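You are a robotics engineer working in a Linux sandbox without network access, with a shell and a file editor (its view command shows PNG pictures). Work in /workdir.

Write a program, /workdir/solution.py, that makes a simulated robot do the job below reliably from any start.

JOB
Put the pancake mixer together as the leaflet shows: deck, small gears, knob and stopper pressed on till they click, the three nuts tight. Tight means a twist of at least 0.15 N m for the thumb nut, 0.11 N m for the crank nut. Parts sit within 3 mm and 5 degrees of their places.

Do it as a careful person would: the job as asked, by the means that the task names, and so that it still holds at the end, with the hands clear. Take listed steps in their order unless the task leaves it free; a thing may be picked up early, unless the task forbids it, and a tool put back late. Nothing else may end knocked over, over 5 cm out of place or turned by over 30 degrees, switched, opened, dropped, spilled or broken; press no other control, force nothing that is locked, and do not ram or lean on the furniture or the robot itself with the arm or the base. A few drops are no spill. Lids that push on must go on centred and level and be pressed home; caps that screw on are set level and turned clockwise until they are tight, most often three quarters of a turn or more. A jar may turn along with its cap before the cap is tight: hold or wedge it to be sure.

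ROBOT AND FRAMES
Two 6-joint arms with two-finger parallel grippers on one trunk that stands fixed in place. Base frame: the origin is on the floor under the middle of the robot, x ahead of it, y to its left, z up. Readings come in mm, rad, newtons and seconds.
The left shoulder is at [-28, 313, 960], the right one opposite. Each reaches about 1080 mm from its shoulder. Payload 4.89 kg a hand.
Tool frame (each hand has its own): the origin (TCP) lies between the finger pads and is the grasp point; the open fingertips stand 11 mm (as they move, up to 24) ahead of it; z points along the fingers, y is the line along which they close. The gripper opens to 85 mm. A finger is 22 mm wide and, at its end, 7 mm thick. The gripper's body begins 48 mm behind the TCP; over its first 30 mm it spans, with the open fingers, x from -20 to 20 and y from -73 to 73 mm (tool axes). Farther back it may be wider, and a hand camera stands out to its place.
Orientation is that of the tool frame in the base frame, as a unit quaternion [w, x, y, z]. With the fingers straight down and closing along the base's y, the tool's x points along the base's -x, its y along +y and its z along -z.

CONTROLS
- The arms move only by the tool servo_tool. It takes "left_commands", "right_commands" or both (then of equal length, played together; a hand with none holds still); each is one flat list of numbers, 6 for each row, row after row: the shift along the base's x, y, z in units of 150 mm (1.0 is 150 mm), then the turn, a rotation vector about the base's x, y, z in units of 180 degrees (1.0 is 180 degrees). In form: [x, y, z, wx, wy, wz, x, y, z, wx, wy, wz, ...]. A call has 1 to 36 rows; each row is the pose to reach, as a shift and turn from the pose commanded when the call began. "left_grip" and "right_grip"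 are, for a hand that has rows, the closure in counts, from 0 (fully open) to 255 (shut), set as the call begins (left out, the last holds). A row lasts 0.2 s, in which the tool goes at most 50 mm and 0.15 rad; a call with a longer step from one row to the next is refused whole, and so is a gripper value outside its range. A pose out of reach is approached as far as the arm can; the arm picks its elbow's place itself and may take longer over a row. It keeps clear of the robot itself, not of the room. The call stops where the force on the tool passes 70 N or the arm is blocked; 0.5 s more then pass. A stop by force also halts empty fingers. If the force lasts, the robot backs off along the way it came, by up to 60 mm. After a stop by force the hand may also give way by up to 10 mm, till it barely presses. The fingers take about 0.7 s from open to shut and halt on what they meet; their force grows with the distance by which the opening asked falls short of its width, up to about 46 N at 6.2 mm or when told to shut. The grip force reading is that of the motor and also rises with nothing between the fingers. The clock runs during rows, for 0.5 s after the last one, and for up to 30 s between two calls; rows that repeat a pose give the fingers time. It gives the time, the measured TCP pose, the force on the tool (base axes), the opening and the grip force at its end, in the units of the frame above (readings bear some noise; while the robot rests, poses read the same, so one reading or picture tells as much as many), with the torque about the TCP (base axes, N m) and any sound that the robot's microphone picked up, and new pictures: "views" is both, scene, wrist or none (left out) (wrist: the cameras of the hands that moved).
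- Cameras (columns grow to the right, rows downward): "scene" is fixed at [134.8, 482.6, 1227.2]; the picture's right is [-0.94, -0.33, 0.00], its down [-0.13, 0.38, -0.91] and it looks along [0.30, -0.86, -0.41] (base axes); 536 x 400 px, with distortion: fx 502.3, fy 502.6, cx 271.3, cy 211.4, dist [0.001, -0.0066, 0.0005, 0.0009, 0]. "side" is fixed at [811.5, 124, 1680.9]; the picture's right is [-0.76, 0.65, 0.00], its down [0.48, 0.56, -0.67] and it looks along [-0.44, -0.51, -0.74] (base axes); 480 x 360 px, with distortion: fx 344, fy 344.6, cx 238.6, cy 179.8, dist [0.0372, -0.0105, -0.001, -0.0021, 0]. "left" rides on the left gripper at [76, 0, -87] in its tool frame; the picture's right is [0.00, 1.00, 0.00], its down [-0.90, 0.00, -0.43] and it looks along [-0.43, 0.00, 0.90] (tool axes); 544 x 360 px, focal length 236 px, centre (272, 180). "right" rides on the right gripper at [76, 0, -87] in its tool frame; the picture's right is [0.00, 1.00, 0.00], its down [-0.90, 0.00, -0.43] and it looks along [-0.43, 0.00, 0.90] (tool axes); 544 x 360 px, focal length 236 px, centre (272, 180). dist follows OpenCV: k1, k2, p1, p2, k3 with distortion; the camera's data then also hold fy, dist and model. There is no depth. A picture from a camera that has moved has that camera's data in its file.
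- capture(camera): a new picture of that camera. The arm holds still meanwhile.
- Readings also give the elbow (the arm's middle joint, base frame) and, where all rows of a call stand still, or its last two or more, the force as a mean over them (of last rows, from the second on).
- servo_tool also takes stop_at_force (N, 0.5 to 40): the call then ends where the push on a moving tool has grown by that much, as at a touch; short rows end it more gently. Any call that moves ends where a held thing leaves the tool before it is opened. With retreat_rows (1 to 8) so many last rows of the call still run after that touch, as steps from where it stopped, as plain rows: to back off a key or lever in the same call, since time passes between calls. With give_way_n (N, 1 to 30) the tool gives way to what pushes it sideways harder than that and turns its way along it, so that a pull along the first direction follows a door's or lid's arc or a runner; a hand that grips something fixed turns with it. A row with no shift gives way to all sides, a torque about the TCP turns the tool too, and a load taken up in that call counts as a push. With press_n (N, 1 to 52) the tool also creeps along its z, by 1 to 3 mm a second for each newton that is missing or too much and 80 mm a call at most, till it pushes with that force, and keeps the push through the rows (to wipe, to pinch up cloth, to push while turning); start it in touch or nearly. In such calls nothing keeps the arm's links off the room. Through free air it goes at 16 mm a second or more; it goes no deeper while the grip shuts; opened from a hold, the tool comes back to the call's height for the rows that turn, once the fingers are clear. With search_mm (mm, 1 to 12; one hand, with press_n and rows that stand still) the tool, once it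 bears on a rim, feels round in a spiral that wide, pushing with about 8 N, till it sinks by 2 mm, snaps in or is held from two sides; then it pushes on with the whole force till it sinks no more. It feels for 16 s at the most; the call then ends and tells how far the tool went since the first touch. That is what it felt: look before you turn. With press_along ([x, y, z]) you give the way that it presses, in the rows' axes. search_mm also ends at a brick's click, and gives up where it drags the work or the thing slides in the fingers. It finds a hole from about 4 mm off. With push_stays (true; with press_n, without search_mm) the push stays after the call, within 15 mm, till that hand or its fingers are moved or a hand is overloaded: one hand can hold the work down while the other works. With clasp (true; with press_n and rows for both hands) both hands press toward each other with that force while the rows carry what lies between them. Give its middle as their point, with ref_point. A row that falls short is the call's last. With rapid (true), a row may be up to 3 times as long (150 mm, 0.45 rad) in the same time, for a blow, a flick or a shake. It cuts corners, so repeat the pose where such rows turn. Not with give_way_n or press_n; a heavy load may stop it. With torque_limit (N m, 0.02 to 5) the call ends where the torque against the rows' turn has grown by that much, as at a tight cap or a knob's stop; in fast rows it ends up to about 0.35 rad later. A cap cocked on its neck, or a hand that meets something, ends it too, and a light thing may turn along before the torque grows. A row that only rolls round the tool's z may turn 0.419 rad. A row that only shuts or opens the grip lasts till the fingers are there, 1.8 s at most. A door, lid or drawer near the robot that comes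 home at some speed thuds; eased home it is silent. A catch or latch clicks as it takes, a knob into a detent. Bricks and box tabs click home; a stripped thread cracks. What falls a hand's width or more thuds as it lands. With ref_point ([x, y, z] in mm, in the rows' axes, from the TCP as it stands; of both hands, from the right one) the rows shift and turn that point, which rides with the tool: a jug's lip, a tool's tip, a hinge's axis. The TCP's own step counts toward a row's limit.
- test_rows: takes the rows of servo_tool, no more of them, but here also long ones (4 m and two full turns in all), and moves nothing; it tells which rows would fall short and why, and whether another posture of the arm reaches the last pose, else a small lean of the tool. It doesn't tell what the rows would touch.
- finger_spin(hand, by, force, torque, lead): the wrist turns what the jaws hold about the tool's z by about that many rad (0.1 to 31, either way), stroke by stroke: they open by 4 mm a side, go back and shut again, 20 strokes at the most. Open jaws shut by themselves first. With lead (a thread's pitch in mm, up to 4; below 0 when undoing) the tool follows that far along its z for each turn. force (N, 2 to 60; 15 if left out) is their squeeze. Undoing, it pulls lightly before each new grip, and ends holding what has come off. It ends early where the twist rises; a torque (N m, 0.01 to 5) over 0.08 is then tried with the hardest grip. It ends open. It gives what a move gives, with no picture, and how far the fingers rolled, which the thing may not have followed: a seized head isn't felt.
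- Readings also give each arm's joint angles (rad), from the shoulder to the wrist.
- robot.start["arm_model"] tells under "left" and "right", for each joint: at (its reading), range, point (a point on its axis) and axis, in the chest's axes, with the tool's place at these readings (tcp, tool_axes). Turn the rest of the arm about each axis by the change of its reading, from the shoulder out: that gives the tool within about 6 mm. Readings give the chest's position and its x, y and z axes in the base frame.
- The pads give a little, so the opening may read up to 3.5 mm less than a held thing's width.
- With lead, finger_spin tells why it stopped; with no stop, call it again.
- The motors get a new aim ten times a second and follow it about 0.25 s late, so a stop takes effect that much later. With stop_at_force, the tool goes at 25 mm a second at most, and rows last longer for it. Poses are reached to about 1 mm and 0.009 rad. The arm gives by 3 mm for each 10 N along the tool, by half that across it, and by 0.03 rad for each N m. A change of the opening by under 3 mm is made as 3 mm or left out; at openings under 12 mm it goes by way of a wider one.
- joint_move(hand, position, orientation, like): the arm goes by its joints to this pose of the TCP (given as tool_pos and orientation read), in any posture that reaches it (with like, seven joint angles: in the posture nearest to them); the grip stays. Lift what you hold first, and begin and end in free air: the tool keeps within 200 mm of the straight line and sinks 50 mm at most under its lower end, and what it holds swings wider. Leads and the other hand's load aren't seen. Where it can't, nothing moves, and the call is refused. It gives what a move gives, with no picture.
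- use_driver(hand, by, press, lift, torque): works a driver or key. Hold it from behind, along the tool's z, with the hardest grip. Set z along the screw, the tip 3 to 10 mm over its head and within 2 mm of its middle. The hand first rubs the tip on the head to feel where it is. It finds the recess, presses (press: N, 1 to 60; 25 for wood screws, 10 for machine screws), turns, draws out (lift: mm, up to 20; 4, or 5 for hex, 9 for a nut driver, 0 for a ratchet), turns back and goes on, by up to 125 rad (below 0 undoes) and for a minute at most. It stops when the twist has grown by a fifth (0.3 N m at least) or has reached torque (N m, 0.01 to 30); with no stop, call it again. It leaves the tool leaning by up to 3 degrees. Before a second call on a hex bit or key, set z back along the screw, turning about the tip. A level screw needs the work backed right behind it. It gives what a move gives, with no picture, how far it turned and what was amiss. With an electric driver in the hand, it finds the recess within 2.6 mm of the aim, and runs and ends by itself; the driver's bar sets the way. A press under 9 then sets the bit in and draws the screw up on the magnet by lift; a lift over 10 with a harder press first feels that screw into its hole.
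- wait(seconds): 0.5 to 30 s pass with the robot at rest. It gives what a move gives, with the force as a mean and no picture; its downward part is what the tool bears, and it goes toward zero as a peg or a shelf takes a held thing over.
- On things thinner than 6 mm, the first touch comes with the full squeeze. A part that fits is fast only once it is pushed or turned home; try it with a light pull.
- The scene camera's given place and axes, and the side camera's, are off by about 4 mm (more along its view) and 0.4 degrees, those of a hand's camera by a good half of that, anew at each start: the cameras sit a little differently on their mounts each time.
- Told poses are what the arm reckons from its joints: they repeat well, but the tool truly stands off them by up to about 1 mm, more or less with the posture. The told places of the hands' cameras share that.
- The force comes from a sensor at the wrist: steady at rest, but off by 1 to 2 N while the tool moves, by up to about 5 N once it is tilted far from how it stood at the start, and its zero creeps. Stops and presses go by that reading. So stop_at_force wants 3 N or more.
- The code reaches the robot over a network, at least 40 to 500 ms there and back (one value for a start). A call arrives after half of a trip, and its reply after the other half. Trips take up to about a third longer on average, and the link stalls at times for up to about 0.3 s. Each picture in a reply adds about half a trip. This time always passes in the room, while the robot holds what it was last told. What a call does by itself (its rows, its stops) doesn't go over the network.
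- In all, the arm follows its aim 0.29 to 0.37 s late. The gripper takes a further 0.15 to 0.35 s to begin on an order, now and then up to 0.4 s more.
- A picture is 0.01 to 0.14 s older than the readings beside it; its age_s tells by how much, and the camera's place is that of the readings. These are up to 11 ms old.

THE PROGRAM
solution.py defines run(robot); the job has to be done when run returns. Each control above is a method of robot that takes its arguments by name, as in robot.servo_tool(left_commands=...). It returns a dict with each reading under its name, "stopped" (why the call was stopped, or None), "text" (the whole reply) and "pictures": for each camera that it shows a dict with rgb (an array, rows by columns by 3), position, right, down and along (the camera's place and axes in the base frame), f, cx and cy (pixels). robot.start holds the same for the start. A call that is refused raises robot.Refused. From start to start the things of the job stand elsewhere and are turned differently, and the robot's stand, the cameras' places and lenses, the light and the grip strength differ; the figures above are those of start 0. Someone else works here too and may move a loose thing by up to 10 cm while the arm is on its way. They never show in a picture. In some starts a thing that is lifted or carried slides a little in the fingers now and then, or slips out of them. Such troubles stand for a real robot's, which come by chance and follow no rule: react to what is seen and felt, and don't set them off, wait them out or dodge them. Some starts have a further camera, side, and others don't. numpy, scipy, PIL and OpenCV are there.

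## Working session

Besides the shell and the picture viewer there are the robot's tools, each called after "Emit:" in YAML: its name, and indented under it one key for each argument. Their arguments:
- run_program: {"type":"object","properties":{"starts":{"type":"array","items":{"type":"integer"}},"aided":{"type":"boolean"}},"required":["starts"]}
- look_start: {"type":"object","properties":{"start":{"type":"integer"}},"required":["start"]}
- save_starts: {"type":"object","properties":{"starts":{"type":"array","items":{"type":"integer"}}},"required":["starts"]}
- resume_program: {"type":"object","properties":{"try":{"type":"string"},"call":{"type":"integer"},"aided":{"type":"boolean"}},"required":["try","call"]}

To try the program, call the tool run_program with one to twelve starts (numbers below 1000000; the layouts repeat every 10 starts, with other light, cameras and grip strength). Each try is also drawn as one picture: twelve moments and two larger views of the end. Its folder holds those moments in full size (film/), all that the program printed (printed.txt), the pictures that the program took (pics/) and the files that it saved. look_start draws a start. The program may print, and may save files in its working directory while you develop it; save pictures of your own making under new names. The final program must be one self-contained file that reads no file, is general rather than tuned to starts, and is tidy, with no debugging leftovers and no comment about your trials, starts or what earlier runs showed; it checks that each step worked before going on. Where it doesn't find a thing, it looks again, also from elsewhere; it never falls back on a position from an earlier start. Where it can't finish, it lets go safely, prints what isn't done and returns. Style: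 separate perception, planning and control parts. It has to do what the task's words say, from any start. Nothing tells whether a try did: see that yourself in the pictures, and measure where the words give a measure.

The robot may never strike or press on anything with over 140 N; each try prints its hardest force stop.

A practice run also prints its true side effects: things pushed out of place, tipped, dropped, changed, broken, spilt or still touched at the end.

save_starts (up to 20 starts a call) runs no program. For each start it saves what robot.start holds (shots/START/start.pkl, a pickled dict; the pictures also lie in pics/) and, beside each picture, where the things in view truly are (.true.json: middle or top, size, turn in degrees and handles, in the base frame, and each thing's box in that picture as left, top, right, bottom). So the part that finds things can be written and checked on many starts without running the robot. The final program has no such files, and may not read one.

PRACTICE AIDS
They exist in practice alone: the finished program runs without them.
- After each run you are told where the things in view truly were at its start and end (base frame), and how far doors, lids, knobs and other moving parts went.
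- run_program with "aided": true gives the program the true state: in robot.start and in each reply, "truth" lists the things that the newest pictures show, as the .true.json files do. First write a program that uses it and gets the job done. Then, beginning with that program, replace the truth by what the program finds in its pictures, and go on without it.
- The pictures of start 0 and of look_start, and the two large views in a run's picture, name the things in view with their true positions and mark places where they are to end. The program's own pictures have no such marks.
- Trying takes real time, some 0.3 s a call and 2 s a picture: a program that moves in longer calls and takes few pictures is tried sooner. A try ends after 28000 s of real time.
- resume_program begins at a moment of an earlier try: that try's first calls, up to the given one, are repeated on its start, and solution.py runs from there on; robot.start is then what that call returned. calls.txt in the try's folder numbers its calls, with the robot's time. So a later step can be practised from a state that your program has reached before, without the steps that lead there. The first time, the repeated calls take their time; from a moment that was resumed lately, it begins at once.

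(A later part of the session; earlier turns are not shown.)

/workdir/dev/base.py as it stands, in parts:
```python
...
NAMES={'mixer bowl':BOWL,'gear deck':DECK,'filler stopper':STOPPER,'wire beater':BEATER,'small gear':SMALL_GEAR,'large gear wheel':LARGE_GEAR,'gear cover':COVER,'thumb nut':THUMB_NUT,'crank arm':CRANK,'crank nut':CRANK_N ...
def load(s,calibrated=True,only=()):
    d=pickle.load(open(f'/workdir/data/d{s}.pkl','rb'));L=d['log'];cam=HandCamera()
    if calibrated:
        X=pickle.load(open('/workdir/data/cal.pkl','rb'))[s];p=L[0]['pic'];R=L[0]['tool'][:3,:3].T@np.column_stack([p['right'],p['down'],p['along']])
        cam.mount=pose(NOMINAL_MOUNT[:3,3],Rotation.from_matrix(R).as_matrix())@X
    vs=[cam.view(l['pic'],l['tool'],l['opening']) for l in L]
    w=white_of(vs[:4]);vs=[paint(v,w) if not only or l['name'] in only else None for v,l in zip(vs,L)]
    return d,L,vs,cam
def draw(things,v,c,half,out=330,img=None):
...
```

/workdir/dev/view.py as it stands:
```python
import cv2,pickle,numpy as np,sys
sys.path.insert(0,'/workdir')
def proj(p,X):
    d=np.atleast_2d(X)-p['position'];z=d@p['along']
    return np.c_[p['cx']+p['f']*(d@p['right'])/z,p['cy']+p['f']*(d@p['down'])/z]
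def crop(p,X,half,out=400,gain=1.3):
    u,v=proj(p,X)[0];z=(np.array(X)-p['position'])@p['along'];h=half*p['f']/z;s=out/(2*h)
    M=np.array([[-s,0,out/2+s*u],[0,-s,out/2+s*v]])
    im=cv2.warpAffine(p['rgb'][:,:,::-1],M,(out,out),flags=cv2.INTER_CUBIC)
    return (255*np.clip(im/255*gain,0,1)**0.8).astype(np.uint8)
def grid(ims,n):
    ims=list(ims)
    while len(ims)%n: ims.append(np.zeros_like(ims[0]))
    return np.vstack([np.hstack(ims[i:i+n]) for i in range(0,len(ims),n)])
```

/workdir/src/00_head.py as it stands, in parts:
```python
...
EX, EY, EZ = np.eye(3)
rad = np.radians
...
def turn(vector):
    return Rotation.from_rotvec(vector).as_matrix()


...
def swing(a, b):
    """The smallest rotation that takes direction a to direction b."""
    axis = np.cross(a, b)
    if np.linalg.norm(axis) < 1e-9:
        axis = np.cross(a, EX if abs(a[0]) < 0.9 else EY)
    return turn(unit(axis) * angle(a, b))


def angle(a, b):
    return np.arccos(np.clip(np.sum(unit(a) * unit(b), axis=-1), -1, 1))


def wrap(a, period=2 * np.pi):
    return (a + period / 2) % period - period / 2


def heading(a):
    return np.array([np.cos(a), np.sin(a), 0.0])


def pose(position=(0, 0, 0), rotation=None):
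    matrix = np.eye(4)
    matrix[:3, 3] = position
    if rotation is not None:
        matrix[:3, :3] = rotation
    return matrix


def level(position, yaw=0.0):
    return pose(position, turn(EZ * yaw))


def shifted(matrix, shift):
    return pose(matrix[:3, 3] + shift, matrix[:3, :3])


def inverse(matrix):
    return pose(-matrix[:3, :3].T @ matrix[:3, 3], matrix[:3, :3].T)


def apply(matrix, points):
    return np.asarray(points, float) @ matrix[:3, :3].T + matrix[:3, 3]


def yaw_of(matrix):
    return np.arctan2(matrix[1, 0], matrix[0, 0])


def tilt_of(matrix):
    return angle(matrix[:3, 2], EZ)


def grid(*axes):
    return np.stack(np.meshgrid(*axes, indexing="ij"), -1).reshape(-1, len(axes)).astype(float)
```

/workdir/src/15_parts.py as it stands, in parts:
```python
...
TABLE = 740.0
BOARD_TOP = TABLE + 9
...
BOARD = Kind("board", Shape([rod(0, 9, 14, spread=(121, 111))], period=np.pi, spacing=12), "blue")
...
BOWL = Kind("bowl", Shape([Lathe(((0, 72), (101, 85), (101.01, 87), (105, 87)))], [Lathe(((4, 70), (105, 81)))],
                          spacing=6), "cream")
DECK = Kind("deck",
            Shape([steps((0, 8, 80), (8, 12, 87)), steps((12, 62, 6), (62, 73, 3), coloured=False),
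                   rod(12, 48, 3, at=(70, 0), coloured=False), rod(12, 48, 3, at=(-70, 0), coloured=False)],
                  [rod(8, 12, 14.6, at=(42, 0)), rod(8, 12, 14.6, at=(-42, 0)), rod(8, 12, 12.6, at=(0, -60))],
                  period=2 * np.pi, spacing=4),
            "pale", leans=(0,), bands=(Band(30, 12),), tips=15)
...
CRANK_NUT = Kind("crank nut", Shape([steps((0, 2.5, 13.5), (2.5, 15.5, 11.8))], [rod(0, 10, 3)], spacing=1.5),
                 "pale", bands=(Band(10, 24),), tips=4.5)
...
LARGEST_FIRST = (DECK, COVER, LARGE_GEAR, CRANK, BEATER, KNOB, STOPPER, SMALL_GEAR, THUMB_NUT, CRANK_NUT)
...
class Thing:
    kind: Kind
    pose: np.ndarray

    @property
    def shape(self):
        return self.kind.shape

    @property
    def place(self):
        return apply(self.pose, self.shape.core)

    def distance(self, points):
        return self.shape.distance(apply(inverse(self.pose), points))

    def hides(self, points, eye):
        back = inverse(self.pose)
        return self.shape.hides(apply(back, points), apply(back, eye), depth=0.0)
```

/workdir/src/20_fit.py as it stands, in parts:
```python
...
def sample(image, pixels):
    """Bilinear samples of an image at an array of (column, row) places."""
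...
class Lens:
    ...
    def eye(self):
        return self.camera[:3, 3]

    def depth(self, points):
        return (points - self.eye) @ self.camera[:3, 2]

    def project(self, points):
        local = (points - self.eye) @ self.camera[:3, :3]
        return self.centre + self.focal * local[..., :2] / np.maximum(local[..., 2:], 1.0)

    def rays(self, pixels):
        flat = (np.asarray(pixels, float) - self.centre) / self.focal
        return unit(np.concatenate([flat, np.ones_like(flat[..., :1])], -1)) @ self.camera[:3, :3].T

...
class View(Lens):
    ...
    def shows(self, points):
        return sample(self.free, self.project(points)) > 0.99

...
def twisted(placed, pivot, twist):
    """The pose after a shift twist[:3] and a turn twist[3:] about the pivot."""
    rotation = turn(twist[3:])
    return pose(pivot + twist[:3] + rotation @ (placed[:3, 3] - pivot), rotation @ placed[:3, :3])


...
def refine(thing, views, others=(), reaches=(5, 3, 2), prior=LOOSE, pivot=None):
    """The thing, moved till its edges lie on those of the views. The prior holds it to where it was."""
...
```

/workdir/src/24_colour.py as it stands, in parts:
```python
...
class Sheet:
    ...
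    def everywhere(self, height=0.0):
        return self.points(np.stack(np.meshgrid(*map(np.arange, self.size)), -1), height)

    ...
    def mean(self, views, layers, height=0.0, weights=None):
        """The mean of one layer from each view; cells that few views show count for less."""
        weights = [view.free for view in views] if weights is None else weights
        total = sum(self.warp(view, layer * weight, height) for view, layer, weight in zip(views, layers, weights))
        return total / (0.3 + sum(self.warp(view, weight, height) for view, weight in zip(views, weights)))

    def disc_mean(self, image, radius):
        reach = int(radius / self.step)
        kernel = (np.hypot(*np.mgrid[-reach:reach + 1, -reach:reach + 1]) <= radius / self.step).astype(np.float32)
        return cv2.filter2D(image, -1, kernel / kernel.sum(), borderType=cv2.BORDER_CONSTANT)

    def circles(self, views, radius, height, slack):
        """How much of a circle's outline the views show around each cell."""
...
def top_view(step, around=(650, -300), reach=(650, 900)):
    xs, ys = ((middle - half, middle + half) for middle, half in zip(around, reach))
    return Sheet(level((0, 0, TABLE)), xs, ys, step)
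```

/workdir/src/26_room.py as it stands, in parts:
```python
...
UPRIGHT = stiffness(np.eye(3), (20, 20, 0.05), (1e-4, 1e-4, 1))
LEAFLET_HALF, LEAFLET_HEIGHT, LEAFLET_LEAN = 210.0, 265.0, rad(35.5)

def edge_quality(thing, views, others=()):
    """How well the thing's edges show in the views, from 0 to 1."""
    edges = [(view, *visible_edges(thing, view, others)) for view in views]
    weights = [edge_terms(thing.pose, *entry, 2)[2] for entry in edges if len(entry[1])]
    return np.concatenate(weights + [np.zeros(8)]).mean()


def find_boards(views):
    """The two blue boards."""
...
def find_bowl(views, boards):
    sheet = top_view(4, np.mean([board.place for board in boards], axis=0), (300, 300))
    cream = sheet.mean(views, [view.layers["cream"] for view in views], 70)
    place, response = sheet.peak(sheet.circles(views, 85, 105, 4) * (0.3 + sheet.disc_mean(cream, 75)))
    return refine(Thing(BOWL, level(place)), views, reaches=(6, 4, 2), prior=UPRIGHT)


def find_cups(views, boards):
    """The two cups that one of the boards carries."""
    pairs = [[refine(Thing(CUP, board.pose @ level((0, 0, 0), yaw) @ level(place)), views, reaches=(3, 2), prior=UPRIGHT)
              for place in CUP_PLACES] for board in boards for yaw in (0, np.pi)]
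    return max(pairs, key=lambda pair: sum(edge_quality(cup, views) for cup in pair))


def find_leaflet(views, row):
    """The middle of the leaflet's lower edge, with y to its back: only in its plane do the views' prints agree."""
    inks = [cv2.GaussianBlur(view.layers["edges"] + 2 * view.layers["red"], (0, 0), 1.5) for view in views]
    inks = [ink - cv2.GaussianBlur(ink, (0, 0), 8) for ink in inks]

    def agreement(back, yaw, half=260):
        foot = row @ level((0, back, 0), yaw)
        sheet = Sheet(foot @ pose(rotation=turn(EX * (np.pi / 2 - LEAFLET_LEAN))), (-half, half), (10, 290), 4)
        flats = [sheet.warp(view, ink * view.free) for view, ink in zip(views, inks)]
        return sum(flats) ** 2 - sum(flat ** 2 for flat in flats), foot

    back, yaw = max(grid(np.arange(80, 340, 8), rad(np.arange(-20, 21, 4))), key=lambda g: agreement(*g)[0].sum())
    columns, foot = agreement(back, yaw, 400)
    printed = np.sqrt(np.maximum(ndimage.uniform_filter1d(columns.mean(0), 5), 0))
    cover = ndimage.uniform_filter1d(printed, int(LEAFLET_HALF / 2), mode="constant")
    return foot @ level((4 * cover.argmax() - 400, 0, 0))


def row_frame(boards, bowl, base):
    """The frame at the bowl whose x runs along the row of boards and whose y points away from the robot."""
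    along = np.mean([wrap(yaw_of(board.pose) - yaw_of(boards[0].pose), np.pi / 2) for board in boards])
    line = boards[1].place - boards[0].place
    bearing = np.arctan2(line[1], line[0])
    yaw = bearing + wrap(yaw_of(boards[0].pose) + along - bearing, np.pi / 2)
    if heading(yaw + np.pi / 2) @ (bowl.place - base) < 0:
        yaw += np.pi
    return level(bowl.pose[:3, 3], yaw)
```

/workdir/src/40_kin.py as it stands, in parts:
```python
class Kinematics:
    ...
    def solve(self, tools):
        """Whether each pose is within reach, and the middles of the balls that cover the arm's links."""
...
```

View /workdir/tmp/a.png

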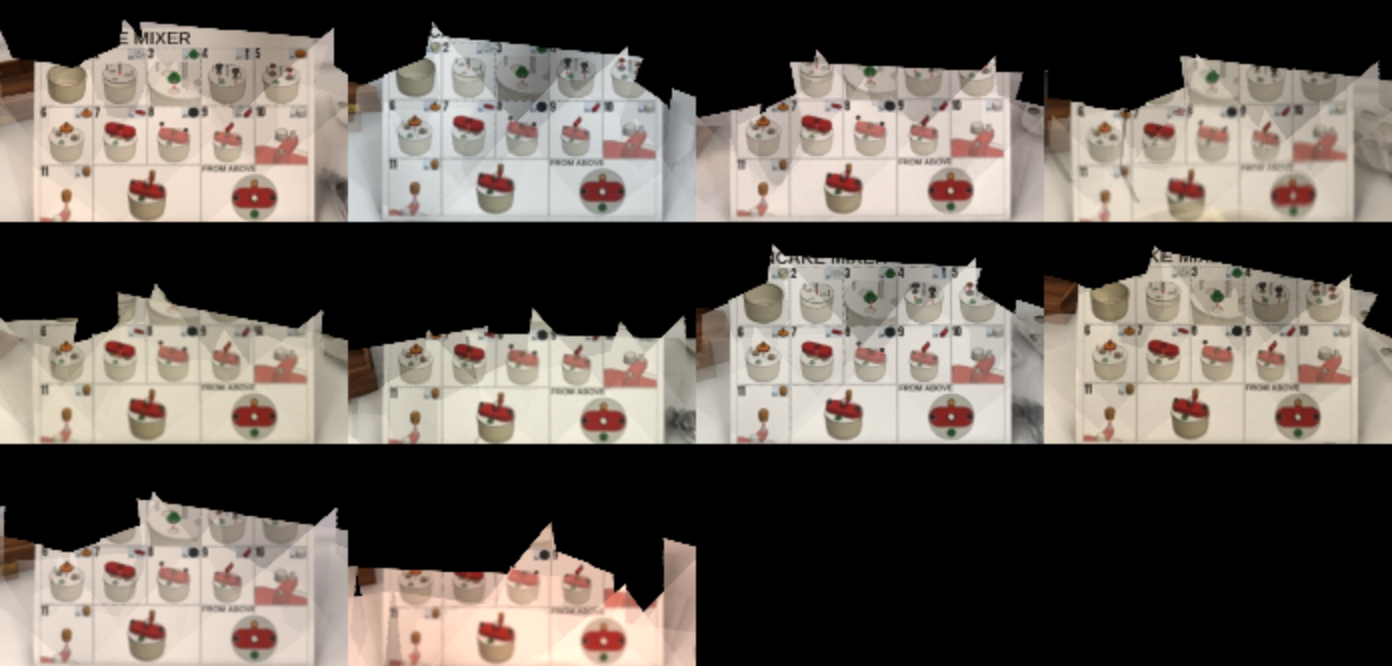

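```bash
cd /workdir; python3 - <<'E'
p='/workdir/src/26_room.py';s=open(p).read()
s=s.replace("LEAFLET_HALF, LEAFLET_HEIGHT, LEAFLET_LEAN = 210.0, 265.0, rad(35.5)","LEAFLET_HALF, LEAFLET_HEIGHT, LEAFLET_LEAN = 210.0, 265.0, rad(29.5)\nLEAFLET_RED_DRAWINGS = np.array([(-40, 58), (115, 58), (-84, 150)])")
a=s.index('def find_leaflet');b=s.index('def row_frame')
s=s[:a]+'''def find_leaflet(views, row):
    """The frame at the middle of the leaflet's lower edge, with y to its back; found by its red drawings."""
    across, up = LEAFLET_RED_DRAWINGS.T
    drawings = np.c_[across, up * np.sin(LEAFLET_LEAN), up * np.cos(LEAFLET_LEAN)]
    reds = [cv2.GaussianBlur(view.layers["red"], (0, 0), 6) - cv2.GaussianBlur(view.layers["red"], (0, 0), 20)
            for view in views]
    feet = apply(row, grid(np.arange(-160, 161, 4), np.arange(70, 340, 4), [0]))
    best = (-np.inf, None)
    for yaw in yaw_of(row) + rad(np.arange(-24, 25, 2)):
        points = feet[:, None] + drawings @ turn(EZ * yaw).T
        match = sum(sample(red * view.free, view.project(points)).sum(1) for view, red in zip(views, reds))
        best = max(best, (match.max(), level(feet[match.argmax()], yaw)), key=lambda entry: entry[0])
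    return best[1]


'''+s[b:]
open(p,'w').write(s)
E
cat > src/28_recognise.py <<'E'

# ======================================================================================
# Perception: finding the parts
# ======================================================================================


def silhouette(lens, hulls, placed, size):
    mask = np.zeros(size, np.uint8)
    for hull in hulls:
        corners = np.clip(lens.project(apply(placed, hull)), -2000, 2000)
        cv2.fillConvexPoly(mask, cv2.convexHull(np.int32(np.round(8 * corners))), 1, shift=3)
    return mask


def covered_by(things, view, margin=2):
    """The pixels of a view that these things fill."""
    mask = np.zeros(view.free.shape, np.uint8)
    for thing in things:
        if view.depth(thing.place) > 30:
            mask |= silhouette(view, thing.shape.hulls, thing.pose, mask.shape)
    return cv2.dilate(mask, np.ones((2 * margin + 1,) * 2)).astype(np.float32)


def evidence(kind, view, known):
    """For each pixel: 1 where it has the kind's colour, -1 where it has not, 0 where that tells nothing."""
    layer = view.layers[kind.colour]
    rivals = [thing for thing in known if thing.kind is not BOARD and thing.kind.colour in LOOK_ALIKES[kind.colour]]
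    signed = 2 * layer - 1
    if kind.colour == "pale":
        boards = [thing for thing in known if thing.kind is BOARD]
        on_blue = cv2.erode(covered_by(boards, view, 0), np.ones((5, 5)))
        signed = np.minimum(signed, on_blue)
        if kind is CRANK_NUT:
            rims = covered_by(boards, view) - on_blue
            busy = cv2.morphologyEx(view.layers["edges"] * (1 - rims), cv2.MORPH_CLOSE, np.ones((7, 7)))
            signed = np.where(on_blue > 0, signed, np.minimum(2 * layer - 1, 1.2 * busy - 0.2))
    return np.minimum(signed, 1 - 1.2 * covered_by(rivals, view)) * view.free


LOOK_ALIKES = {"red": ("red",), "green": (), "orange": ("orange", "tan"), "tan": ("orange", "cream"),
               "dark": ("dark", "blue", "pale", "red", "orange"), "pale": ("pale", "dark", "blue", "cream", "red", "orange", "tan", "green")}


def likely_places(kind, views, known, sheet, allowed, floors, count):
    """The places where the views agree best on the kind's colour."""
    layers = [np.maximum(evidence(kind, view, known), 0) for view in views]
    core, radius = kind.shape.core[2], kind.shape.core_radius
    heights = [floor - TABLE + h for floor in floors for h in ((core, 15) if core > 40 else (core,))]
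    responses = []
    for height in heights:
        agreed = sheet.mean(views, layers, height) ** 2
        if kind is DECK:
            responses.append(0.3 * sheet.disc_mean(agreed, radius) + sheet.circles(views, 87, height + 6, 4))
        else:
            responses.append(sheet.disc_mean(agreed, 0.7 * radius) - 0.5 * sheet.disc_mean(agreed, 2 * radius))
    response, levels = np.max(responses, 0) * allowed, np.argmax(responses, 0)
    cells, places = sheet.everywhere(), []
    while len(places) < count and response.max() > 0.04:
        row, column = np.unravel_index(response.argmax(), response.shape)
        places.append(sheet.points((column, row), heights[levels[row, column]]))
        response[np.linalg.norm(cells[..., :2] - places[-1][:2], axis=-1) < 1.3 * radius] = 0
    return places


class Window(Lens):
    """The evidence of one view around a place, on a scale that suits the part."""
    SIZE = 96

    def __init__(self, kind, view, place, known):
        scale = self.SIZE / (3 * kind.shape.core_radius + 36) * view.depth(place) / view.focal
        shift = self.SIZE / 2 - scale * view.project(place)
        super().__init__(view.camera, view.focal * scale, view.centre * scale + shift)
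        self.evidence = cv2.warpAffine(evidence(kind, view, known), np.c_[scale * np.eye(2), shift], (self.SIZE,) * 2)

    def outline(self, thing):
        return silhouette(self, thing.shape.tinted, thing.pose, self.evidence.shape)


def stances(kind):
    """The orientations from which a search for the part's pose begins."""
    period = kind.shape.period
    yaws = np.arange(0, period - 0.01, rad(20)) if period > 1 else [0.0]
    for lean in rad(kind.leans):
        count = max(1, int(round(14 * np.sin(lean))))
        for bearing, yaw in itertools.product(np.arange(count) * 2 * np.pi / count, yaws):
            yield turn(heading(bearing) * lean) @ turn(EZ * yaw)


def meeting_point(lenses, pixels, near):
    """Where the rays through one pixel of each lens meet."""
    system, pull = 0.01 * np.eye(3), 0.01 * near
    for lens, pixel in zip(lenses, pixels):
        across = np.eye(3) - np.outer(*[lens.rays(pixel)] * 2)
        system, pull = system + across, pull + across @ lens.eye
    return np.linalg.solve(system, pull)


def centroid(mask, otherwise):
    moments = cv2.moments(np.float32(mask))
    return np.array([moments["m10"], moments["m01"]]) / moments["m00"] if moments["m00"] > 3 else otherwise


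def colour_match(thing, windows):
    """How well the thing's outline covers its colour: 1 at best, and less if that colour runs on around it."""
    inside = around = area = 0.0
    for window in windows:
        mask = window.outline(thing)
        inside += np.sum(window.evidence * mask)
        around += np.sum(np.maximum(window.evidence, 0) * (cv2.dilate(mask, np.ones((13, 13))) - mask))
        area += mask.sum()
    return (inside - 0.7 * around) / max(area, 1)


def slide_onto_colour(thing, windows):
    """Nudges the thing for as long as its outline takes in more of its colour."""
    def score(placed):
        return sum(np.sum(window.evidence * window.outline(Thing(thing.kind, placed))) for window in windows)

    radius, placed = thing.shape.core_radius, thing.pose
    best = score(placed)
    for size in np.repeat((0.16, 0.08, 0.04), 2):
        for nudge in np.diag([radius] * 3 + [1.5] * 3) * size:
            for twist in (nudge, -nudge):
                while (found := score(moved := twisted(placed, apply(placed, thing.shape.core), twist))) > best + 1:
                    best, placed = found, moved
    return Thing(thing.kind, placed)


def outline_guesses(kind, windows, place, count):
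    """The few poses, each turned differently, whose outlines suit the windows best."""
    for _ in range(4):
        blobs = []
        for window in windows:
            disc = np.zeros(window.evidence.shape, np.float32)
            reach = 1.15 * kind.shape.core_radius * window.focal / window.depth(place)
            cv2.circle(disc, tuple(np.int32(np.round(window.project(place)))), int(reach), 1, -1)
            blobs.append(centroid(np.maximum(window.evidence, 0) * disc, window.project(place)))
        place = meeting_point(windows, blobs, place)
    guesses = []
    for rotation in stances(kind):
        thing = Thing(kind, pose(place - rotation @ kind.shape.core, rotation))
        errors = [blob - centroid(window.outline(thing), blob) for window, blob in zip(windows, blobs)]
        middle = meeting_point(windows, [window.project(place) + e for window, e in zip(windows, errors)], place)
        thing.pose = shifted(thing.pose, middle - place)
        guesses.append((sum(np.sum(window.evidence * window.outline(thing)) for window in windows), thing))
    chosen = []
    for _, thing in sorted(guesses, key=lambda guess: -guess[0]):
        if len(chosen) < count and all(turned_from(thing, other) > rad(35) for other in chosen):
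            chosen.append(thing)
    return [slide_onto_colour(thing, windows) for thing in chosen]


def turned_from(thing, other):
    """The angle between two poses of a part, less what its symmetry hides."""
    axes, period = (thing.pose[:3, 2], other.pose[:3, 2]), thing.shape.period
    twist = yaw_of(thing.pose[:3, :3].T @ swing(axes[1], axes[0]) @ other.pose[:3, :3])
    return np.hypot(angle(*axes), wrap(twist, period) if period > 1 else 0.0)


def levelled(thing, height):
    """The thing set upright, with its underside at the height."""
    rotation = swing(thing.pose[:3, 2], EZ) @ thing.pose[:3, :3]
    return Thing(thing.kind, pose(np.r_[(thing.place - rotation @ thing.shape.core)[:2], height], rotation))


def with_best_phase(thing, views, others, **how):
    """Refines a gear from several turns of its teeth, and any other part as it is."""
    turns = np.arange(4) * thing.shape.period / 4 if 0 < thing.shape.period < 1 else [0.0]
    fits = [refine(Thing(thing.kind, thing.pose @ level((0, 0, 0), yaw)), views, others, **how) for yaw in turns]
    return max(fits, key=lambda fit: edge_quality(fit, views, others)) if len(fits) > 1 else fits[0]


def gap_below(thing, known):
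    """How far the thing floats above whatever could carry it; negative if it is sunk into something."""
    skin = apply(thing.pose, thing.shape.skin)
    carriers = [other for other in known if other.kind is BOARD or other.fitted and other.kind is not BOWL]
    return min([skin[:, 2].min() - TABLE] + [other.distance(skin).min() for other in carriers])


def views_of(place, views, known, count):
    """The nearest views that show a place."""
    point = np.reshape(place, (1, 3))
    clear = [view for view in views if view.shows(point)[0] and view.depth(place) > 50
             and not any(other.hides(point, view.eye)[0] for other in known if other.kind is not BOARD)]
    return sorted(clear, key=lambda view: np.linalg.norm(view.eye - place) ** 2 / view.depth(place))[:count]


def recognise(kind, place, views, known, floors):
    """The best pose of such a part near the place, and a merit that is about 1 or more for a true find."""
    views = views_of(place, views, known, 4)
    if len(views) < 2:
        return None, -np.inf
    windows = [Window(kind, view, place, known) for view in views]
    others = [other for other in known if other.kind is not BOARD and other.distance(place) < 90]
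    if kind is DECK:
        round_ones = [refine(Thing(kind, level(place - kind.shape.core, yaw)), views, reaches=(8, 5)) for yaw in (0, 2, 4)]
        start = max(round_ones, key=lambda thing: edge_quality(thing, views))
        turned = [Thing(kind, start.pose @ level((0, 0, 0), yaw)) for yaw in rad(np.arange(0, 360, 4))]
        guesses = sorted(turned, key=lambda thing: -edge_quality(thing, views[:2]))[:4]
    else:
        guesses = outline_guesses(kind, windows, place, 4)
    fits = [with_best_phase(guess, views, others, reaches=(4, 3, 2)) for guess in guesses]
    merits = [edge_quality(fit, views, others) + colour_match(fit, windows) * 0.6
              - 0.03 * max(0, abs(gap_below(fit, known)) - 2.5) for fit in fits]
    for fit, floor in itertools.product(list(fits), floors):
        if tilt_of(fit.pose) < rad(16) and abs(fit.place[2] - kind.shape.core[2] - floor) < 4.5:
            fits.append(with_best_phase(levelled(fit, floor), views, others, reaches=(3, 2), prior=UPRIGHT))
            merits.append(edge_quality(fits[-1], views, others) + colour_match(fits[-1], windows) * 0.6 + 0.06)
    return fits[np.argmax(merits)], max(merits)
E
python3 - <<'E'
p='/workdir/src/15_parts.py';s=open(p).read()
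s=s.replace("    pose: np.ndarray\n","    pose: np.ndarray\n    fitted: bool = False\n");open(p,'w').write(s)
E
cat > dev/t9.py <<'E'
from base import *
ims=[]
for s in map(int,sys.argv[1:]):
    d,L,vs,cam=load(s,False,('survey','board'));bv=[v for v in vs if v];t0=time.time()
    boards=find_boards(bv);bowl=find_bowl(bv,boards);row=row_frame(boards,bowl,np.array([60,-420,960]));lf=find_leaflet(bv,row)
    u=[u for u in d['things'] if u['name']=='leaflet'][0];F=level([*u['centre'][:2],740],rad(u['yaw']))@level([0,-97,0]);E=inverse(F)@lf
    known=boards+[bowl]+find_cups(bv,boards);print('==',s,'leaf',E[:2,3].round(),np.degrees(yaw_of(E)).round())
    sheet=top_view(3,bowl.place,(560,660));P=sheet.everywhere();q=apply(inverse(lf),P)
    allowed=(np.min([b.distance(P) for b in boards],0)<140)&~((np.abs(q[...,0])<215)&(q[...,1]>-5))
    for kind in LARGEST_FIRST:
        for n in range(kind.count):
            t0=time.time();pl=likely_places(kind,bv,known,sheet,allowed,(745,),2)
            res=[recognise(kind,p,bv,known,(TABLE,BOARD_TOP)) for p in pl]
            if not res or max(r[1] for r in res)<-9: print(kind.name,'NONE',pl);continue
            t,m=max(res,key=lambda r:r[1]);known.append(t);mid=apply(t.pose,t.shape.middle)
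            u=min([u for u in d['things'] if NAMES.get(u['name']) is kind],key=lambda u:np.linalg.norm(mid-u['centre']))
            e=mid-u['centre'];bad=np.linalg.norm(e)>7 or abs(np.degrees(tilt_of(t.pose))-u['tilt'])>10
            print('%-11s'%kind.name,e.round(0),'tilt %.0f/%d'%(np.degrees(tilt_of(t.pose)),u['tilt']),np.array([r[1] for r in res]),'%.1fs'%(time.time()-t0),'BAD' if bad else '')
E
cd dev; export OMP_NUM_THREADS=1; (python3 t9.py 0 2 4 > ../tmp/o1 2>&1 & python3 t9.py 1 5 9 > ../tmp/o2 2>&1; wait); cat ../tmp/o1 ../tmp/o2
```

```text
== 0 leaf [ 4. -4.] -3.0
deck        [ 3. -1. -5.] tilt 5/5 [0.89 0.1 ] 4.2s 
cover       [ 0. -2. -0.] tilt 0/0 [ 1.06 -4.11] 0.8s 
large gear  [ 4. -2. -9.] tilt 0/0 [ 0.96 -2.19] 3.0s BAD
crank arm   [ -2.  -6. -11.] tilt 35/12 [0.65 0.67] 0.9s BAD
beater      [-1. -2. -3.] tilt 1/0 [1.06 0.63] 0.5s 
beater      [  4.  -5. -10.] tilt 84/86 [0.63 0.32] 0.5s BAD
knob        [ 0. -4. -8.] tilt 0/0 [0.94 0.3 ] 0.6s BAD
stopper     [ 3. -2. -8.] tilt 0/0 [1.12] 0.3s BAD
small gear  [ 3. -2. -4.] tilt 84/0 [0.62 0.63] 1.0s BAD
small gear  [ 1. -1. -8.] tilt 64/0 [0.62] 0.5s BAD
thumb nut   [-2. -4. -6.] tilt 44/0 [0.64 0.68] 0.5s BAD
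thumb nut   [-1. -4. -5.] tilt 46/0 [ 0.64 -0.78] 0.4s BAD
crank nut   [138. 286.  -1.] tilt 130/0 [0.5  0.44] 0.5s BAD
== 2 leaf [-14.   2.] -7.0
deck        [-1. -1.  4.] tilt 0/0 [1.16 0.08] 4.6s 
cover       [-1. -0.  5.] tilt 1/0 [ 1.07 -0.68] 0.9s 
large gear  [ 68.   6. -19.] tilt 92/24 [ -inf -0.64] 1.7s BAD
crank arm   [-2.  0.  7.] tilt 23/23 [1.   1.02] 1.0s BAD
beater      [ 1. -2.  0.] tilt 82/86 [0.83 0.96] 0.6s 
beater      [ 4. -2.  5.] tilt 90/87 [0.83 0.64] 0.5s 
knob        [-2. -1.  3.] tilt 2/0 [1.03 0.05] 0.7s 
stopper     [ 0. -1.  3.] tilt 4/0 [1.15] 0.3s 
small gear NONE [array([ 372.75, -303.36,  751.  ]), array([ 360.75, -264.36,  751.  ])]
small gear NONE [array([ 372.75, -303.36,  751.  ]), array([ 360.75, -264.36,  751.  ])]
thumb nut   [-2. -0.  4.] tilt 45/0 [0.72 0.05] 0.4s BAD
thumb nut   [-252. -125.   15.] tilt 40/0 [0.05 -inf] 0.1s BAD
crank nut   [-2.  0.  4.] tilt 4/0 [1.   0.36] 0.5s 
== 4 leaf [-2.  1.] -4.0
deck        [ 1.  1. -2.] tilt 5/5 [ 0.83 -0.42] 4.1s 
cover       [ 1.  1. -0.] tilt 0/0 [1.09 1.09] 0.8s 
large gear  [ 5.  4. -4.] tilt 19/0 [ 0.69 -1.39] 2.8s BAD
crank arm   [ 1.  1. -0.] tilt 0/0 [1.01 1.  ] 1.0s 
beater      [ 1.  2. -0.] tilt 0/0 [ 0.98 -1.08] 0.5s 
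beater      [-107.  849.    8.] tilt 46/0 [-1.08  0.03] 0.4s BAD
knob        [ 3. -0. -5.] tilt 117/80 [0.68 0.14] 0.4s BAD
stopper     [-1.  1.  0.] tilt 0/0 [1.08] 0.3s 
small gear  [-0.  1. -1.] tilt 79/35 [0.77 0.65] 1.0s BAD
small gear  [-1.  0. -2.] tilt 78/0 [0.65] 0.5s BAD
thumb nut   [ 2. -1.  4.] tilt 118/0 [ 0.55 -0.1 ] 0.3s BAD
thumb nut   [-295. -162.    9.] tilt 42/0 [-0.1   0.12] 0.2s BAD
crank nut   [ 1.  2. -3.] tilt 44/30 [0.75 0.37] 0.5s BAD
== 1 leaf [-5.  2.] -4.0
deck        [0. 3. 1.] tilt 0/0 [ 0.89 -0.06] 3.8s 
cover       [3. 1. 0.] tilt 0/0 [ 1.16 -3.53] 1.0s 
large gear  [120.  39. -67.] tilt 84/0 [ -inf -2.12] 1.4s BAD
crank arm   [ 5. -1.  0.] tilt 0/0 [1.03 1.07] 0.8s 
beater      [-129.  599.  -24.] tilt 45/0 [-1.56  0.38] 0.5s BAD
beater      [-123.  665.  -46.] tilt 35/0 [-1.56 -0.42] 0.6s BAD
knob        [ 5. -0. -1.] tilt 115/80 [0.77 0.38] 0.6s BAD
stopper     [0. 3. 1.] tilt 0/0 [0.99] 0.3s 
small gear  [-0.  4.  2.] tilt 99/0 [0.53 -inf] 0.6s BAD
small gear  [-85. -16.   7.] tilt 85/0 [-inf 0.64] 0.3s BAD
thumb nut   [-142.  584.    4.] tilt 162/0 [-0.63  0.22] 0.4s BAD
thumb nut   [-177.  590.   27.] tilt 31/0 [-0.63 -0.48] 0.3s BAD
crank nut   [ 5.  0. -2.] tilt 42/30 [0.71 0.45] 0.5s BAD
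== 5 leaf [-4. -3.] -4.0
deck        [ 3.  1. -4.] tilt 5/5 [0.78 0.07] 4.8s 
cover       [ 5. -3. -9.] tilt 0/0 [1.28 1.29] 0.5s BAD
large gear  [ 7.  5. -9.] tilt 23/21 [0.6  0.42] 2.2s BAD
crank arm   [ 5. -3. -9.] tilt 0/0 [1.19 1.18] 0.5s BAD
beater      [ 4. -1. -4.] tilt 89/87 [0.68 -inf] 0.3s 
beater      [-279.  103.   38.] tilt 9/0 [-inf -0.8] 0.2s BAD
knob        [220. 771. -12.] tilt 83/0 [0.69 0.26] 0.6s BAD
stopper     [ 2.  0. -5.] tilt 47/47 [0.83] 0.3s 
small gear  [ 2.  1. -5.] tilt 67/0 [0.58 0.66] 1.2s BAD
small gear  [ 2. -0. -8.] tilt 105/38 [0.58] 0.6s BAD
thumb nut   [ 4. -2. -4.] tilt 95/0 [ 0.65 -0.14] 0.3s BAD
thumb nut   [-199.    6.    5.] tilt 38/0 [-0.14  0.15] 0.3s BAD
crank nut   [281. 253.  -2.] tilt 75/30 [0.48 0.23] 0.5s BAD
== 9 leaf [ 3. -3.] -7.0
deck        [ 2. -1.  0.] tilt 0/0 [0.92 0.14] 4.2s 
cover       [ 1. -1. -0.] tilt 0/0 [1.11 1.04] 0.9s 
large gear  [ 3.  1. -3.] tilt 20/20 [ 0.79 -1.33] 2.4s 
crank arm   [ 1. -1. -2.] tilt 1/0 [0.94 1.01] 0.6s 
beater      [-0. -0. -0.] tilt 0/0 [-0.22  0.83] 0.4s 
beater      [-629.   95.   21.] tilt 15/0 [-0.22 -0.06] 0.4s BAD
knob        [ 0. -0.  0.] tilt 0/0 [0.75 0.23] 0.6s 
stopper     [ 4. -1. -5.] tilt 30/0 [0.8] 0.3s BAD
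small gear  [ 3. -1. -2.] tilt 49/0 [0.63 0.54] 0.9s BAD
small gear  [ 2.  1. -6.] tilt 109/35 [ 0.54 -0.14] 0.8s BAD
thumb nut   [ 1. -0. -3.] tilt 10/0 [0.76 0.66] 0.4s 
thumb nut   [ 2. -1. -2.] tilt 76/0 [0.66 0.07] 0.3s BAD
crank nut   [-1. -0. -3.] tilt 163/0 [0.77 0.37] 0.4s BAD
```

```bash
cd /workdir/dev; cat > t10.py <<'E'
from base import *
import os
rng=np.random.default_rng(0);ims=[];only=os.environ.get('K','')
for s in map(int,sys.argv[2:]):
    d,L,vs,cam=load(s,True);bv=[v for v,l in zip(vs,L) if l['name'] in('survey','board')]
    boards=find_boards(bv);bowl=find_bowl(bv,boards);known=boards+[bowl]+find_cups(bv,boards);out=[]
    for kind in LARGEST_FIRST:
        idx=[i for i,l in enumerate(L) if NAMES.get(l['name']) is kind]
        for i in range(0,len(idx),3):
            w=[vs[j] for j in idx[i:i+3]];u=L[idx[i]]['thing']
            if not any(a['name']==u['name'] and a['centre']==u['centre'] for a in L[idx[i+2]]['truth']): continue
            t0=time.time();sheet=top_view(2,u['centre'],(70,70));P=sheet.everywhere()
            pl=likely_places(kind,w,known,sheet,np.linalg.norm(P[...,:2]-u['centre'][:2],axis=-1)<(65 if kind is BEATER and u['tilt'] else 30),(745,),2 if kind is BEATER else 1)
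            res=[recognise(kind,p,w,known,(TABLE,BOARD_TOP)) for p in pl];res=[r for r in res if r[0]]
            if not res: print(s,kind.name,'NONE',pl,u['centre']);continue
            t,m=max(res,key=lambda r:r[1]);mid=apply(t.pose,t.shape.middle);tl=np.degrees(tilt_of(t.pose))
            if kind is SMALL_GEAR: tl=min(tl,180-tl);u['tilt']=min(u['tilt'],180-u['tilt'])
            e=mid-u['centre'];bad=np.linalg.norm(e)>3.5 or abs(tl-u['tilt'])>(5 if u['tilt'] else .1) or (kind.shape.period>1 and abs(wrap(np.degrees(yaw_of(t.pose))-u['yaw'],np.degrees(kind.shape.period)))>4)
            out.append('%s %.2f'%(kind.name[:7],m))
            if bad:
                print(s,'%-11s'%kind.name,e.round(1),'tilt %.0f/%d'%(tl,u['tilt']),'yaw %.0f/%d'%(np.degrees(yaw_of(t.pose)),u['yaw']),'m %.2f q %.2f gap %.1f'%(m,edge_quality(t,w),gap_below(t,known)),'%.1fs'%(time.time()-t0))
                ims+=[draw([t],v,mid,kind.shape.radius*1.5,200) for v in w]+[draw([],w[0],mid,kind.shape.radius*1.5,200,evidence(kind,w[0],known)/2+.5)]
            known.append(t)
    print('  ',s,', '.join(out))
if ims: cv2.imwrite(f'/workdir/tmp/{sys.argv[1]}.png',V.grid(ims[:64],8))
E
export OMP_NUM_THREADS=1; (python3 t10.py a 0 2 4 6 8 > ../tmp/o1 2>&1 & python3 t10.py b 1 3 5 7 9 > ../tmp/o2 2>&1; wait); cat ../tmp/o1 ../tmp/o2
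```

```text
0 deck        [-0.1  0.5 -4.5] tilt 6/5 yaw 63/63 m 0.96 q 0.73 gap -3.6 2.2s
0 cover       [ 0.3 -0.  -3.8] tilt 0/0 yaw 45/-135 m 1.23 q 0.77 gap -3.9 0.4s
0 large gear  [ 4.2  1.3 -6.9] tilt 17/0 yaw 1/21 m 0.69 q 0.26 gap -4.3 1.2s
0 crank arm   [-5.3  1.1 -2.2] tilt 34/12 yaw -92/-92 m 0.73 q 0.40 gap -4.3 0.4s
0 beater      [ 0.8 -0.7 -3.3] tilt 1/0 yaw 0/-84 m 1.08 q 0.60 gap -3.4 0.5s
0 beater      [ 1.1  2.7 -0.3] tilt 98/86 yaw -100/-82 m 0.68 q 0.41 gap -7.7 0.3s
0 knob        [ 0.6 -0.5 -5.6] tilt 1/0 yaw -4/135 m 1.03 q 0.66 gap -3.0 0.2s
0 stopper     [ 0.7  0.4 -4.8] tilt 1/0 yaw 21/-154 m 1.16 q 0.68 gap -4.0 0.2s
0 small gear  [-0.1  0.8 -5.2] tilt 53/0 yaw -14/115 m 0.57 q 0.34 gap -4.9 0.4s
0 small gear  [-0.8  0.1 -4.7] tilt 49/0 yaw 15/-117 m 0.59 q 0.34 gap -4.4 0.4s
0 thumb nut   [-0.6  0.5 -5. ] tilt 48/0 yaw 34/-27 m 0.77 q 0.39 gap -4.5 0.2s
0 thumb nut   [ 2.1  1.2 -2.8] tilt 88/0 yaw -69/124 m 0.73 q 0.34 gap -4.2 0.2s
   0 deck 0.96, cover 1.23, large g 0.69, crank a 0.73, beater 1.08, beater 0.68, knob 1.03, stopper 1.16, small g 0.57, small g 0.59, thumb n 0.77, thumb n 0.73
2 deck        [-0.7 -0.7  3.9] tilt 0/0 yaw -93/-93 m 1.04 q 0.67 gap 3.2 2.0s
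2 cover       [ 2.2 -1.9  5.7] tilt 10/0 yaw 96/-86 m 0.69 q 0.31 gap -3.8 0.3s
2 large gear  [-0.5 -0.5  3.9] tilt 24/24 yaw 3/55 m 1.05 q 0.66 gap 3.7 1.2s
2 crank arm   [-1.5 -0.5  4.9] tilt 22/23 yaw 3/2 m 1.00 q 0.58 gap 4.2 0.3s
2 beater      [-3.1 -1.7  5.5] tilt 92/87 yaw 15/-5 m 0.84 q 0.39 gap 2.3 0.2s
2 beater      [-0.1  0.1  4.4] tilt 89/86 yaw -76/-89 m 0.85 q 0.49 gap 3.1 0.3s
2 knob        [-0.9 -0.3  1.6] tilt 1/0 yaw 17/-57 m 1.16 q 0.76 gap 0.9 0.2s
2 stopper     [-0.2 -0.6  3.5] tilt 1/0 yaw -14/-4 m 1.21 q 0.70 gap 2.7 0.2s
2 small gear  [-0.8 -1.5  2.5] tilt 51/0 yaw 26/-92 m 0.60 q 0.35 gap -4.2 0.4s
2 thumb nut   [1.7 2.  4.7] tilt 99/0 yaw -55/-92 m 0.71 q 0.31 gap 0.0 0.2s
2 thumb nut   [-2.4 -0.8  4.2] tilt 83/0 yaw -42/62 m 0.78 q 0.34 gap 0.2 0.2s
2 crank nut   [-0.8 -0.4 -1.3] tilt 171/0 yaw -15/41 m 0.72 q 0.37 gap -2.7 0.2s
   2 deck 1.04, cover 0.69, large g 1.05, crank a 1.00, beater 0.84, beater 0.85, knob 1.16, stopper 1.21, small g 0.60, small g 0.96, thumb n 0.71, thumb n 0.78, crank n 0.72
4 large gear  [ 3.1  1.9 -0. ] tilt 0/0 yaw 21/159 m 0.80 q 0.33 gap 0.0 1.2s
4 knob        [-0.6 -0.7 -1.4] tilt 75/80 yaw 39/93 m 0.98 q 0.55 gap -3.1 0.2s
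4 stopper     [-0.3 -0.5 -0.8] tilt 1/0 yaw 34/-7 m 1.13 q 0.61 gap -1.6 0.2s
4 small gear  [-0.4 -0.7  0.7] tilt 49/0 yaw 29/-121 m 0.59 q 0.33 gap -3.8 0.4s
4 small gear  [-0.7 -0.5 -1.3] tilt 25/35 yaw 3/59 m 0.66 q 0.35 gap -3.8 0.4s
4 thumb nut   [-0.  -1.5  0.5] tilt 88/0 yaw 5/139 m 0.69 q 0.34 gap -3.3 0.2s
4 crank nut   [-0.5  1.7 -0.3] tilt 21/30 yaw 14/77 m 0.63 q 0.46 gap -1.7 0.2s
   4 deck 0.89, cover 1.20, large g 0.80, crank a 1.09, beater 1.03, beater 1.10, knob 0.98, stopper 1.13, small g 0.59, small g 0.66, thumb n 0.69, thumb n 0.94, crank n 0.63
6 cover       [ 3.2 -0.2 -9. ] tilt 0/0 yaw 92/95 m 0.75 q 0.27 gap -3.0 0.5s
6 large gear  [ 3.6  0.7 -0. ] tilt 0/0 yaw 0/-89 m 0.71 q 0.25 gap 0.0 1.4s
6 crank arm   [  0.4  -0.6 -17.8] tilt 179/0 yaw -90/-90 m 0.92 q 0.73 gap -8.9 0.4s
6 beater      [1.2 2.3 4. ] tilt 100/86 yaw -87/97 m 0.73 q 0.36 gap -4.6 0.2s
6 knob        [ 0.1 -0.2 -2.5] tilt 1/0 yaw -3/-145 m 1.05 q 0.71 gap -3.1 0.3s
6 stopper     [-0.2 -0.4 -1.4] tilt 1/0 yaw 14/135 m 1.17 q 0.65 gap -2.2 0.2s
6 small gear  [-0.  -1.1 -4.3] tilt 89/35 yaw 26/-17 m 0.54 q 0.34 gap -5.4 0.4s
6 thumb nut   [-0.5  0.3 -2. ] tilt 26/18 yaw 8/62 m 0.89 q 0.51 gap -2.4 0.2s
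6 thumb nut   [ 0.  -2.2 -0. ] tilt 93/0 yaw 0/179 m 0.68 q 0.36 gap -4.1 0.2s
6 crank nut   [-1.6  0.8  0.7] tilt 48/31 yaw 44/26 m 0.44 q 0.34 gap -3.2 0.2s
   6 deck 1.12, cover 0.75, large g 0.71, crank a 0.92, beater 1.21, beater 0.73, knob 1.05, stopper 1.17, small g 1.14, small g 0.54, thumb n 0.89, thumb n 0.68, crank n 0.44
8 large gear  [ 4.   1.7 -0.3] tilt 18/0 yaw 8/160 m 0.69 q 0.24 gap -2.4 1.2s
8 beater      [-4.  -2.4  2.1] tilt 6/0 yaw -27/-86 m 0.89 q 0.50 gap 1.6 0.5s
8 beater      [23.8 21.2 25.1] tilt 67/0 yaw -24/-97 m -1.10 q 0.18 gap 56.0 0.5s
8 knob        [-1.4 -0.2 -0.2] tilt 1/0 yaw -3/25 m 1.04 q 0.73 gap -0.9 0.3s
8 small gear  [-0.1 -0.5 -2. ] tilt 90/0 yaw -20/100 m 0.55 q 0.30 gap -4.1 0.5s
8 small gear  [-0.9 -1.5  2.8] tilt 89/0 yaw 77/38 m 0.50 q 0.29 gap -6.0 0.5s
8 thumb nut   [-1.5 -1.2  3.1] tilt 70/0 yaw -13/-169 m 0.71 q 0.33 gap -1.0 0.2s
8 thumb nut   [1.2 0.  1.7] tilt 81/0 yaw -75/26 m 0.74 q 0.36 gap -2.6 0.2s
   8 deck 1.08, cover 1.24, large g 0.69, crank a 0.96, beater 0.89, beater -1.10, knob 1.04, stopper 1.04, small g 0.55, small g 0.50, thumb n 0.71, thumb n 0.74, crank n 0.81
1 deck        [ 0.4 -0.5  2.8] tilt 0/0 yaw 61/61 m 0.96 q 0.72 gap 2.0 2.4s
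1 cover       [ 3.7 -0.7  0. ] tilt 0/0 yaw 100/-77 m 0.71 q 0.26 gap -0.0 0.4s
1 large gear  [ 5.5  1.8 -1.1] tilt 19/0 yaw -10/-145 m 0.67 q 0.24 gap -3.3 1.2s
1 crank arm   [  0.6   0.1 -14.5] tilt 179/0 yaw -64/-64 m 0.97 q 0.68 gap -5.6 0.4s
1 beater      [-35.2  -8.   42.6] tilt 93/0 yaw -86/-90 m -1.64 q 0.19 gap 75.2 0.2s
1 small gear  [-0.6 -1.   4.5] tilt 43/0 yaw -12/149 m 0.55 q 0.31 gap -3.1 0.4s
1 small gear  [-1.2  0.6  4.1] tilt 88/0 yaw 0/-99 m 0.51 q 0.32 gap -4.4 0.4s
1 thumb nut   [2.8 1.7 5.8] tilt 112/0 yaw -110/-6 m 0.69 q 0.30 gap 0.1 0.2s
1 thumb nut   [-0.1 -1.2  2.7] tilt 55/0 yaw -7/97 m 0.71 q 0.41 gap -0.3 0.2s
   1 deck 0.96, cover 0.71, large g 0.67, crank a 0.97, beater -1.64, beater 0.82, knob 0.97, stopper 1.12, small g 0.55, small g 0.51, thumb n 0.69, thumb n 0.71, crank n 0.67
3 deck        [-2.5  3.  -1.6] tilt 5/6 yaw -14/-15 m 0.78 q 0.60 gap -2.7 2.0s
3 cover       [5.3 1.4 5.8] tilt 17/7 yaw 92/-90 m 0.57 q 0.24 gap -4.4 0.3s
3 large gear  [ 4.1  6.9 -4.3] tilt 20/0 yaw -9/-24 m 0.60 q 0.24 gap -6.9 1.0s
3 crank arm   [ 3.   2.  -1.4] tilt 11/12 yaw 78/77 m 0.95 q 0.54 gap -0.9 0.4s
3 beater      [ 5.   4.8 -3.9] tilt 83/86 yaw -17/102 m 0.78 q 0.44 gap -5.0 0.2s
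3 beater      [-10.7   5.1   3.3] tilt 21/0 yaw 17/-90 m 0.57 q 0.30 gap 4.0 0.4s
3 knob        [ 1.8  3.2 -2.8] tilt 84/79 yaw -14/-104 m 0.93 q 0.50 gap -2.6 0.2s
3 stopper     [-2.3  4.2 -1.9] tilt 2/0 yaw 14/25 m 1.11 q 0.60 gap -2.8 0.2s
3 small gear  [-2.1  4.2 -1.9] tilt 85/0 yaw -1/78 m 0.53 q 0.30 gap -4.4 0.4s
3 small gear  [-3.1  3.2 -1.3] tilt 49/0 yaw 27/81 m 0.60 q 0.32 gap -3.7 0.4s
3 thumb nut   [ 2.1  2.2 -1.2] tilt 84/0 yaw -46/-123 m 0.63 q 0.29 gap -4.3 0.2s
3 thumb nut   [ 5.   4.  -0.5] tilt 96/0 yaw -70/-9 m 0.68 q 0.34 gap -4.4 0.2s
3 crank nut   [ 2.8  3.3 -2.5] tilt 2/0 yaw 14/65 m 1.05 q 0.51 gap -2.7 0.2s
   3 deck 0.78, cover 0.57, large g 0.60, crank a 0.95, beater 0.78, beater 0.57, knob 0.93, stopper 1.11, small g 0.53, small g 0.60, thumb n 0.63, thumb n 0.68, crank n 1.05
5 deck        [ 2.8 -0.8 -4.2] tilt 5/5 yaw 174/174 m 0.87 q 0.75 gap -4.3 2.0s
5 cover       [ 1.5 -2.9 -3.4] tilt 0/0 yaw 97/-83 m 1.16 q 0.73 gap -3.6 0.4s
5 large gear  [ 2.2 -0.  -5. ] tilt 23/21 yaw 9/162 m 0.88 q 0.49 gap -4.8 1.2s
5 crank arm   [ 0.9 -2.1 -2.5] tilt 1/0 yaw 160/160 m 1.04 q 0.64 gap -2.7 0.3s
5 beater      [ 2.9 -1.  -3. ] tilt 3/0 yaw -0/154 m 0.95 q 0.54 gap -3.3 0.4s
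5 beater      [0.2 0.6 1.7] tilt 97/87 yaw -75/120 m 0.70 q 0.39 gap -5.1 0.3s
5 knob        [ 0.7 -2.5 -5.3] tilt 1/0 yaw 32/-6 m 1.08 q 0.75 gap -3.4 0.2s
5 stopper     [ 2.3 -0.3 -5.2] tilt 45/47 yaw -3/50 m 1.05 q 0.67 gap -6.1 0.2s
5 small gear  [ 2.1 -0.8 -3.9] tilt 25/38 yaw 8/-37 m 0.69 q 0.37 gap -4.3 0.4s
5 thumb nut   [ 2.5 -2.5 -1.5] tilt 123/0 yaw 128/56 m 0.71 q 0.31 gap -4.4 0.2s
5 thumb nut   [ 1.   0.  -3.1] tilt 91/0 yaw -8/82 m 0.73 q 0.36 gap -4.1 0.2s
   5 deck 0.87, cover 1.16, large g 0.88, crank a 1.04, beater 0.95, beater 0.70, knob 1.08, stopper 1.05, small g 0.69, thumb n 0.71, thumb n 0.73, crank n 0.48
7 cover       [5.5 4.1 3.9] tilt 22/0 yaw 92/-86 m 0.59 q 0.25 gap -4.5 0.4s
7 large gear  [-3.7  3.1 -4.7] tilt 19/0 yaw 19/-102 m 0.69 q 0.28 gap -4.2 1.2s
7 beater      [-12.6   0.3   3.7] tilt 19/0 yaw 0/128 m 0.66 q 0.33 gap 4.1 0.5s
7 knob        [ 0.7 -0.  -1.7] tilt 1/0 yaw 7/102 m 1.16 q 0.79 gap -2.4 0.3s
7 stopper     [-0.3  0.1 -0.8] tilt 1/0 yaw 17/162 m 1.13 q 0.61 gap -1.5 0.2s
7 small gear  [-1.1  0.4 -1. ] tilt 49/0 yaw 9/72 m 0.61 q 0.36 gap -4.3 0.4s
7 small gear  [-0.  -0.5 -2.4] tilt 90/36 yaw 74/0 m 0.70 q 0.32 gap -3.4 0.4s
7 thumb nut   [ 1.7 -1.2  2.6] tilt 123/0 yaw 97/-51 m 0.75 q 0.32 gap -3.5 0.2s
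7 thumb nut   [0.9 2.7 0.7] tilt 97/0 yaw -14/-133 m 0.76 q 0.39 gap -3.6 0.2s
7 crank nut   [-3.2  1.2  2.7] tilt 0/35 yaw -13/-8 m 0.48 q 0.26 gap 0.0 0.2s
   7 deck 1.06, cover 0.59, large g 0.69, crank a 1.10, beater 1.00, beater 0.66, knob 1.16, stopper 1.13, small g 0.61, small g 0.70, thumb n 0.75, thumb n 0.76, crank n 0.48
9 deck        [ 1.3 -0.2 -1.7] tilt 0/0 yaw -149/-149 m 0.88 q 0.62 gap -2.3 2.3s
9 cover       [ 0.4 -0.5 -2. ] tilt 0/0 yaw 108/108 m 1.20 q 0.67 gap -2.4 0.4s
9 crank arm   [ 1.1 -1.  -1.6] tilt 0/0 yaw 125/124 m 1.14 q 0.71 gap -1.7 0.4s
9 knob        [-0.2 -1.1 -3.7] tilt 0/0 yaw 30/19 m 1.01 q 0.67 gap -4.2 0.3s
9 stopper     [ 1.  -1.1 -2.3] tilt 1/0 yaw 14/-166 m 1.10 q 0.60 gap -3.0 0.2s
9 small gear  [-0.1 -1.  -0.5] tilt 50/0 yaw 45/-124 m 0.59 q 0.31 gap -4.3 0.4s
9 thumb nut   [ 0.7 -0.5 -3.7] tilt 16/0 yaw 15/-117 m 0.87 q 0.46 gap -4.1 0.2s
9 thumb nut   [-0.2 -1.8 -3.4] tilt 40/0 yaw -3/-14 m 0.68 q 0.36 gap -4.2 0.2s
9 crank nut   [ 1.3 -1.1 -2.9] tilt 32/0 yaw -3/-40 m 0.48 q 0.33 gap -4.4 0.2s
   9 deck 0.88, cover 1.20, large g 0.94, crank a 1.14, beater 0.94, beater 0.92, knob 1.01, stopper 1.10, small g 0.59, small g 0.64, thumb n 0.87, thumb n 0.68, crank n 0.48
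```

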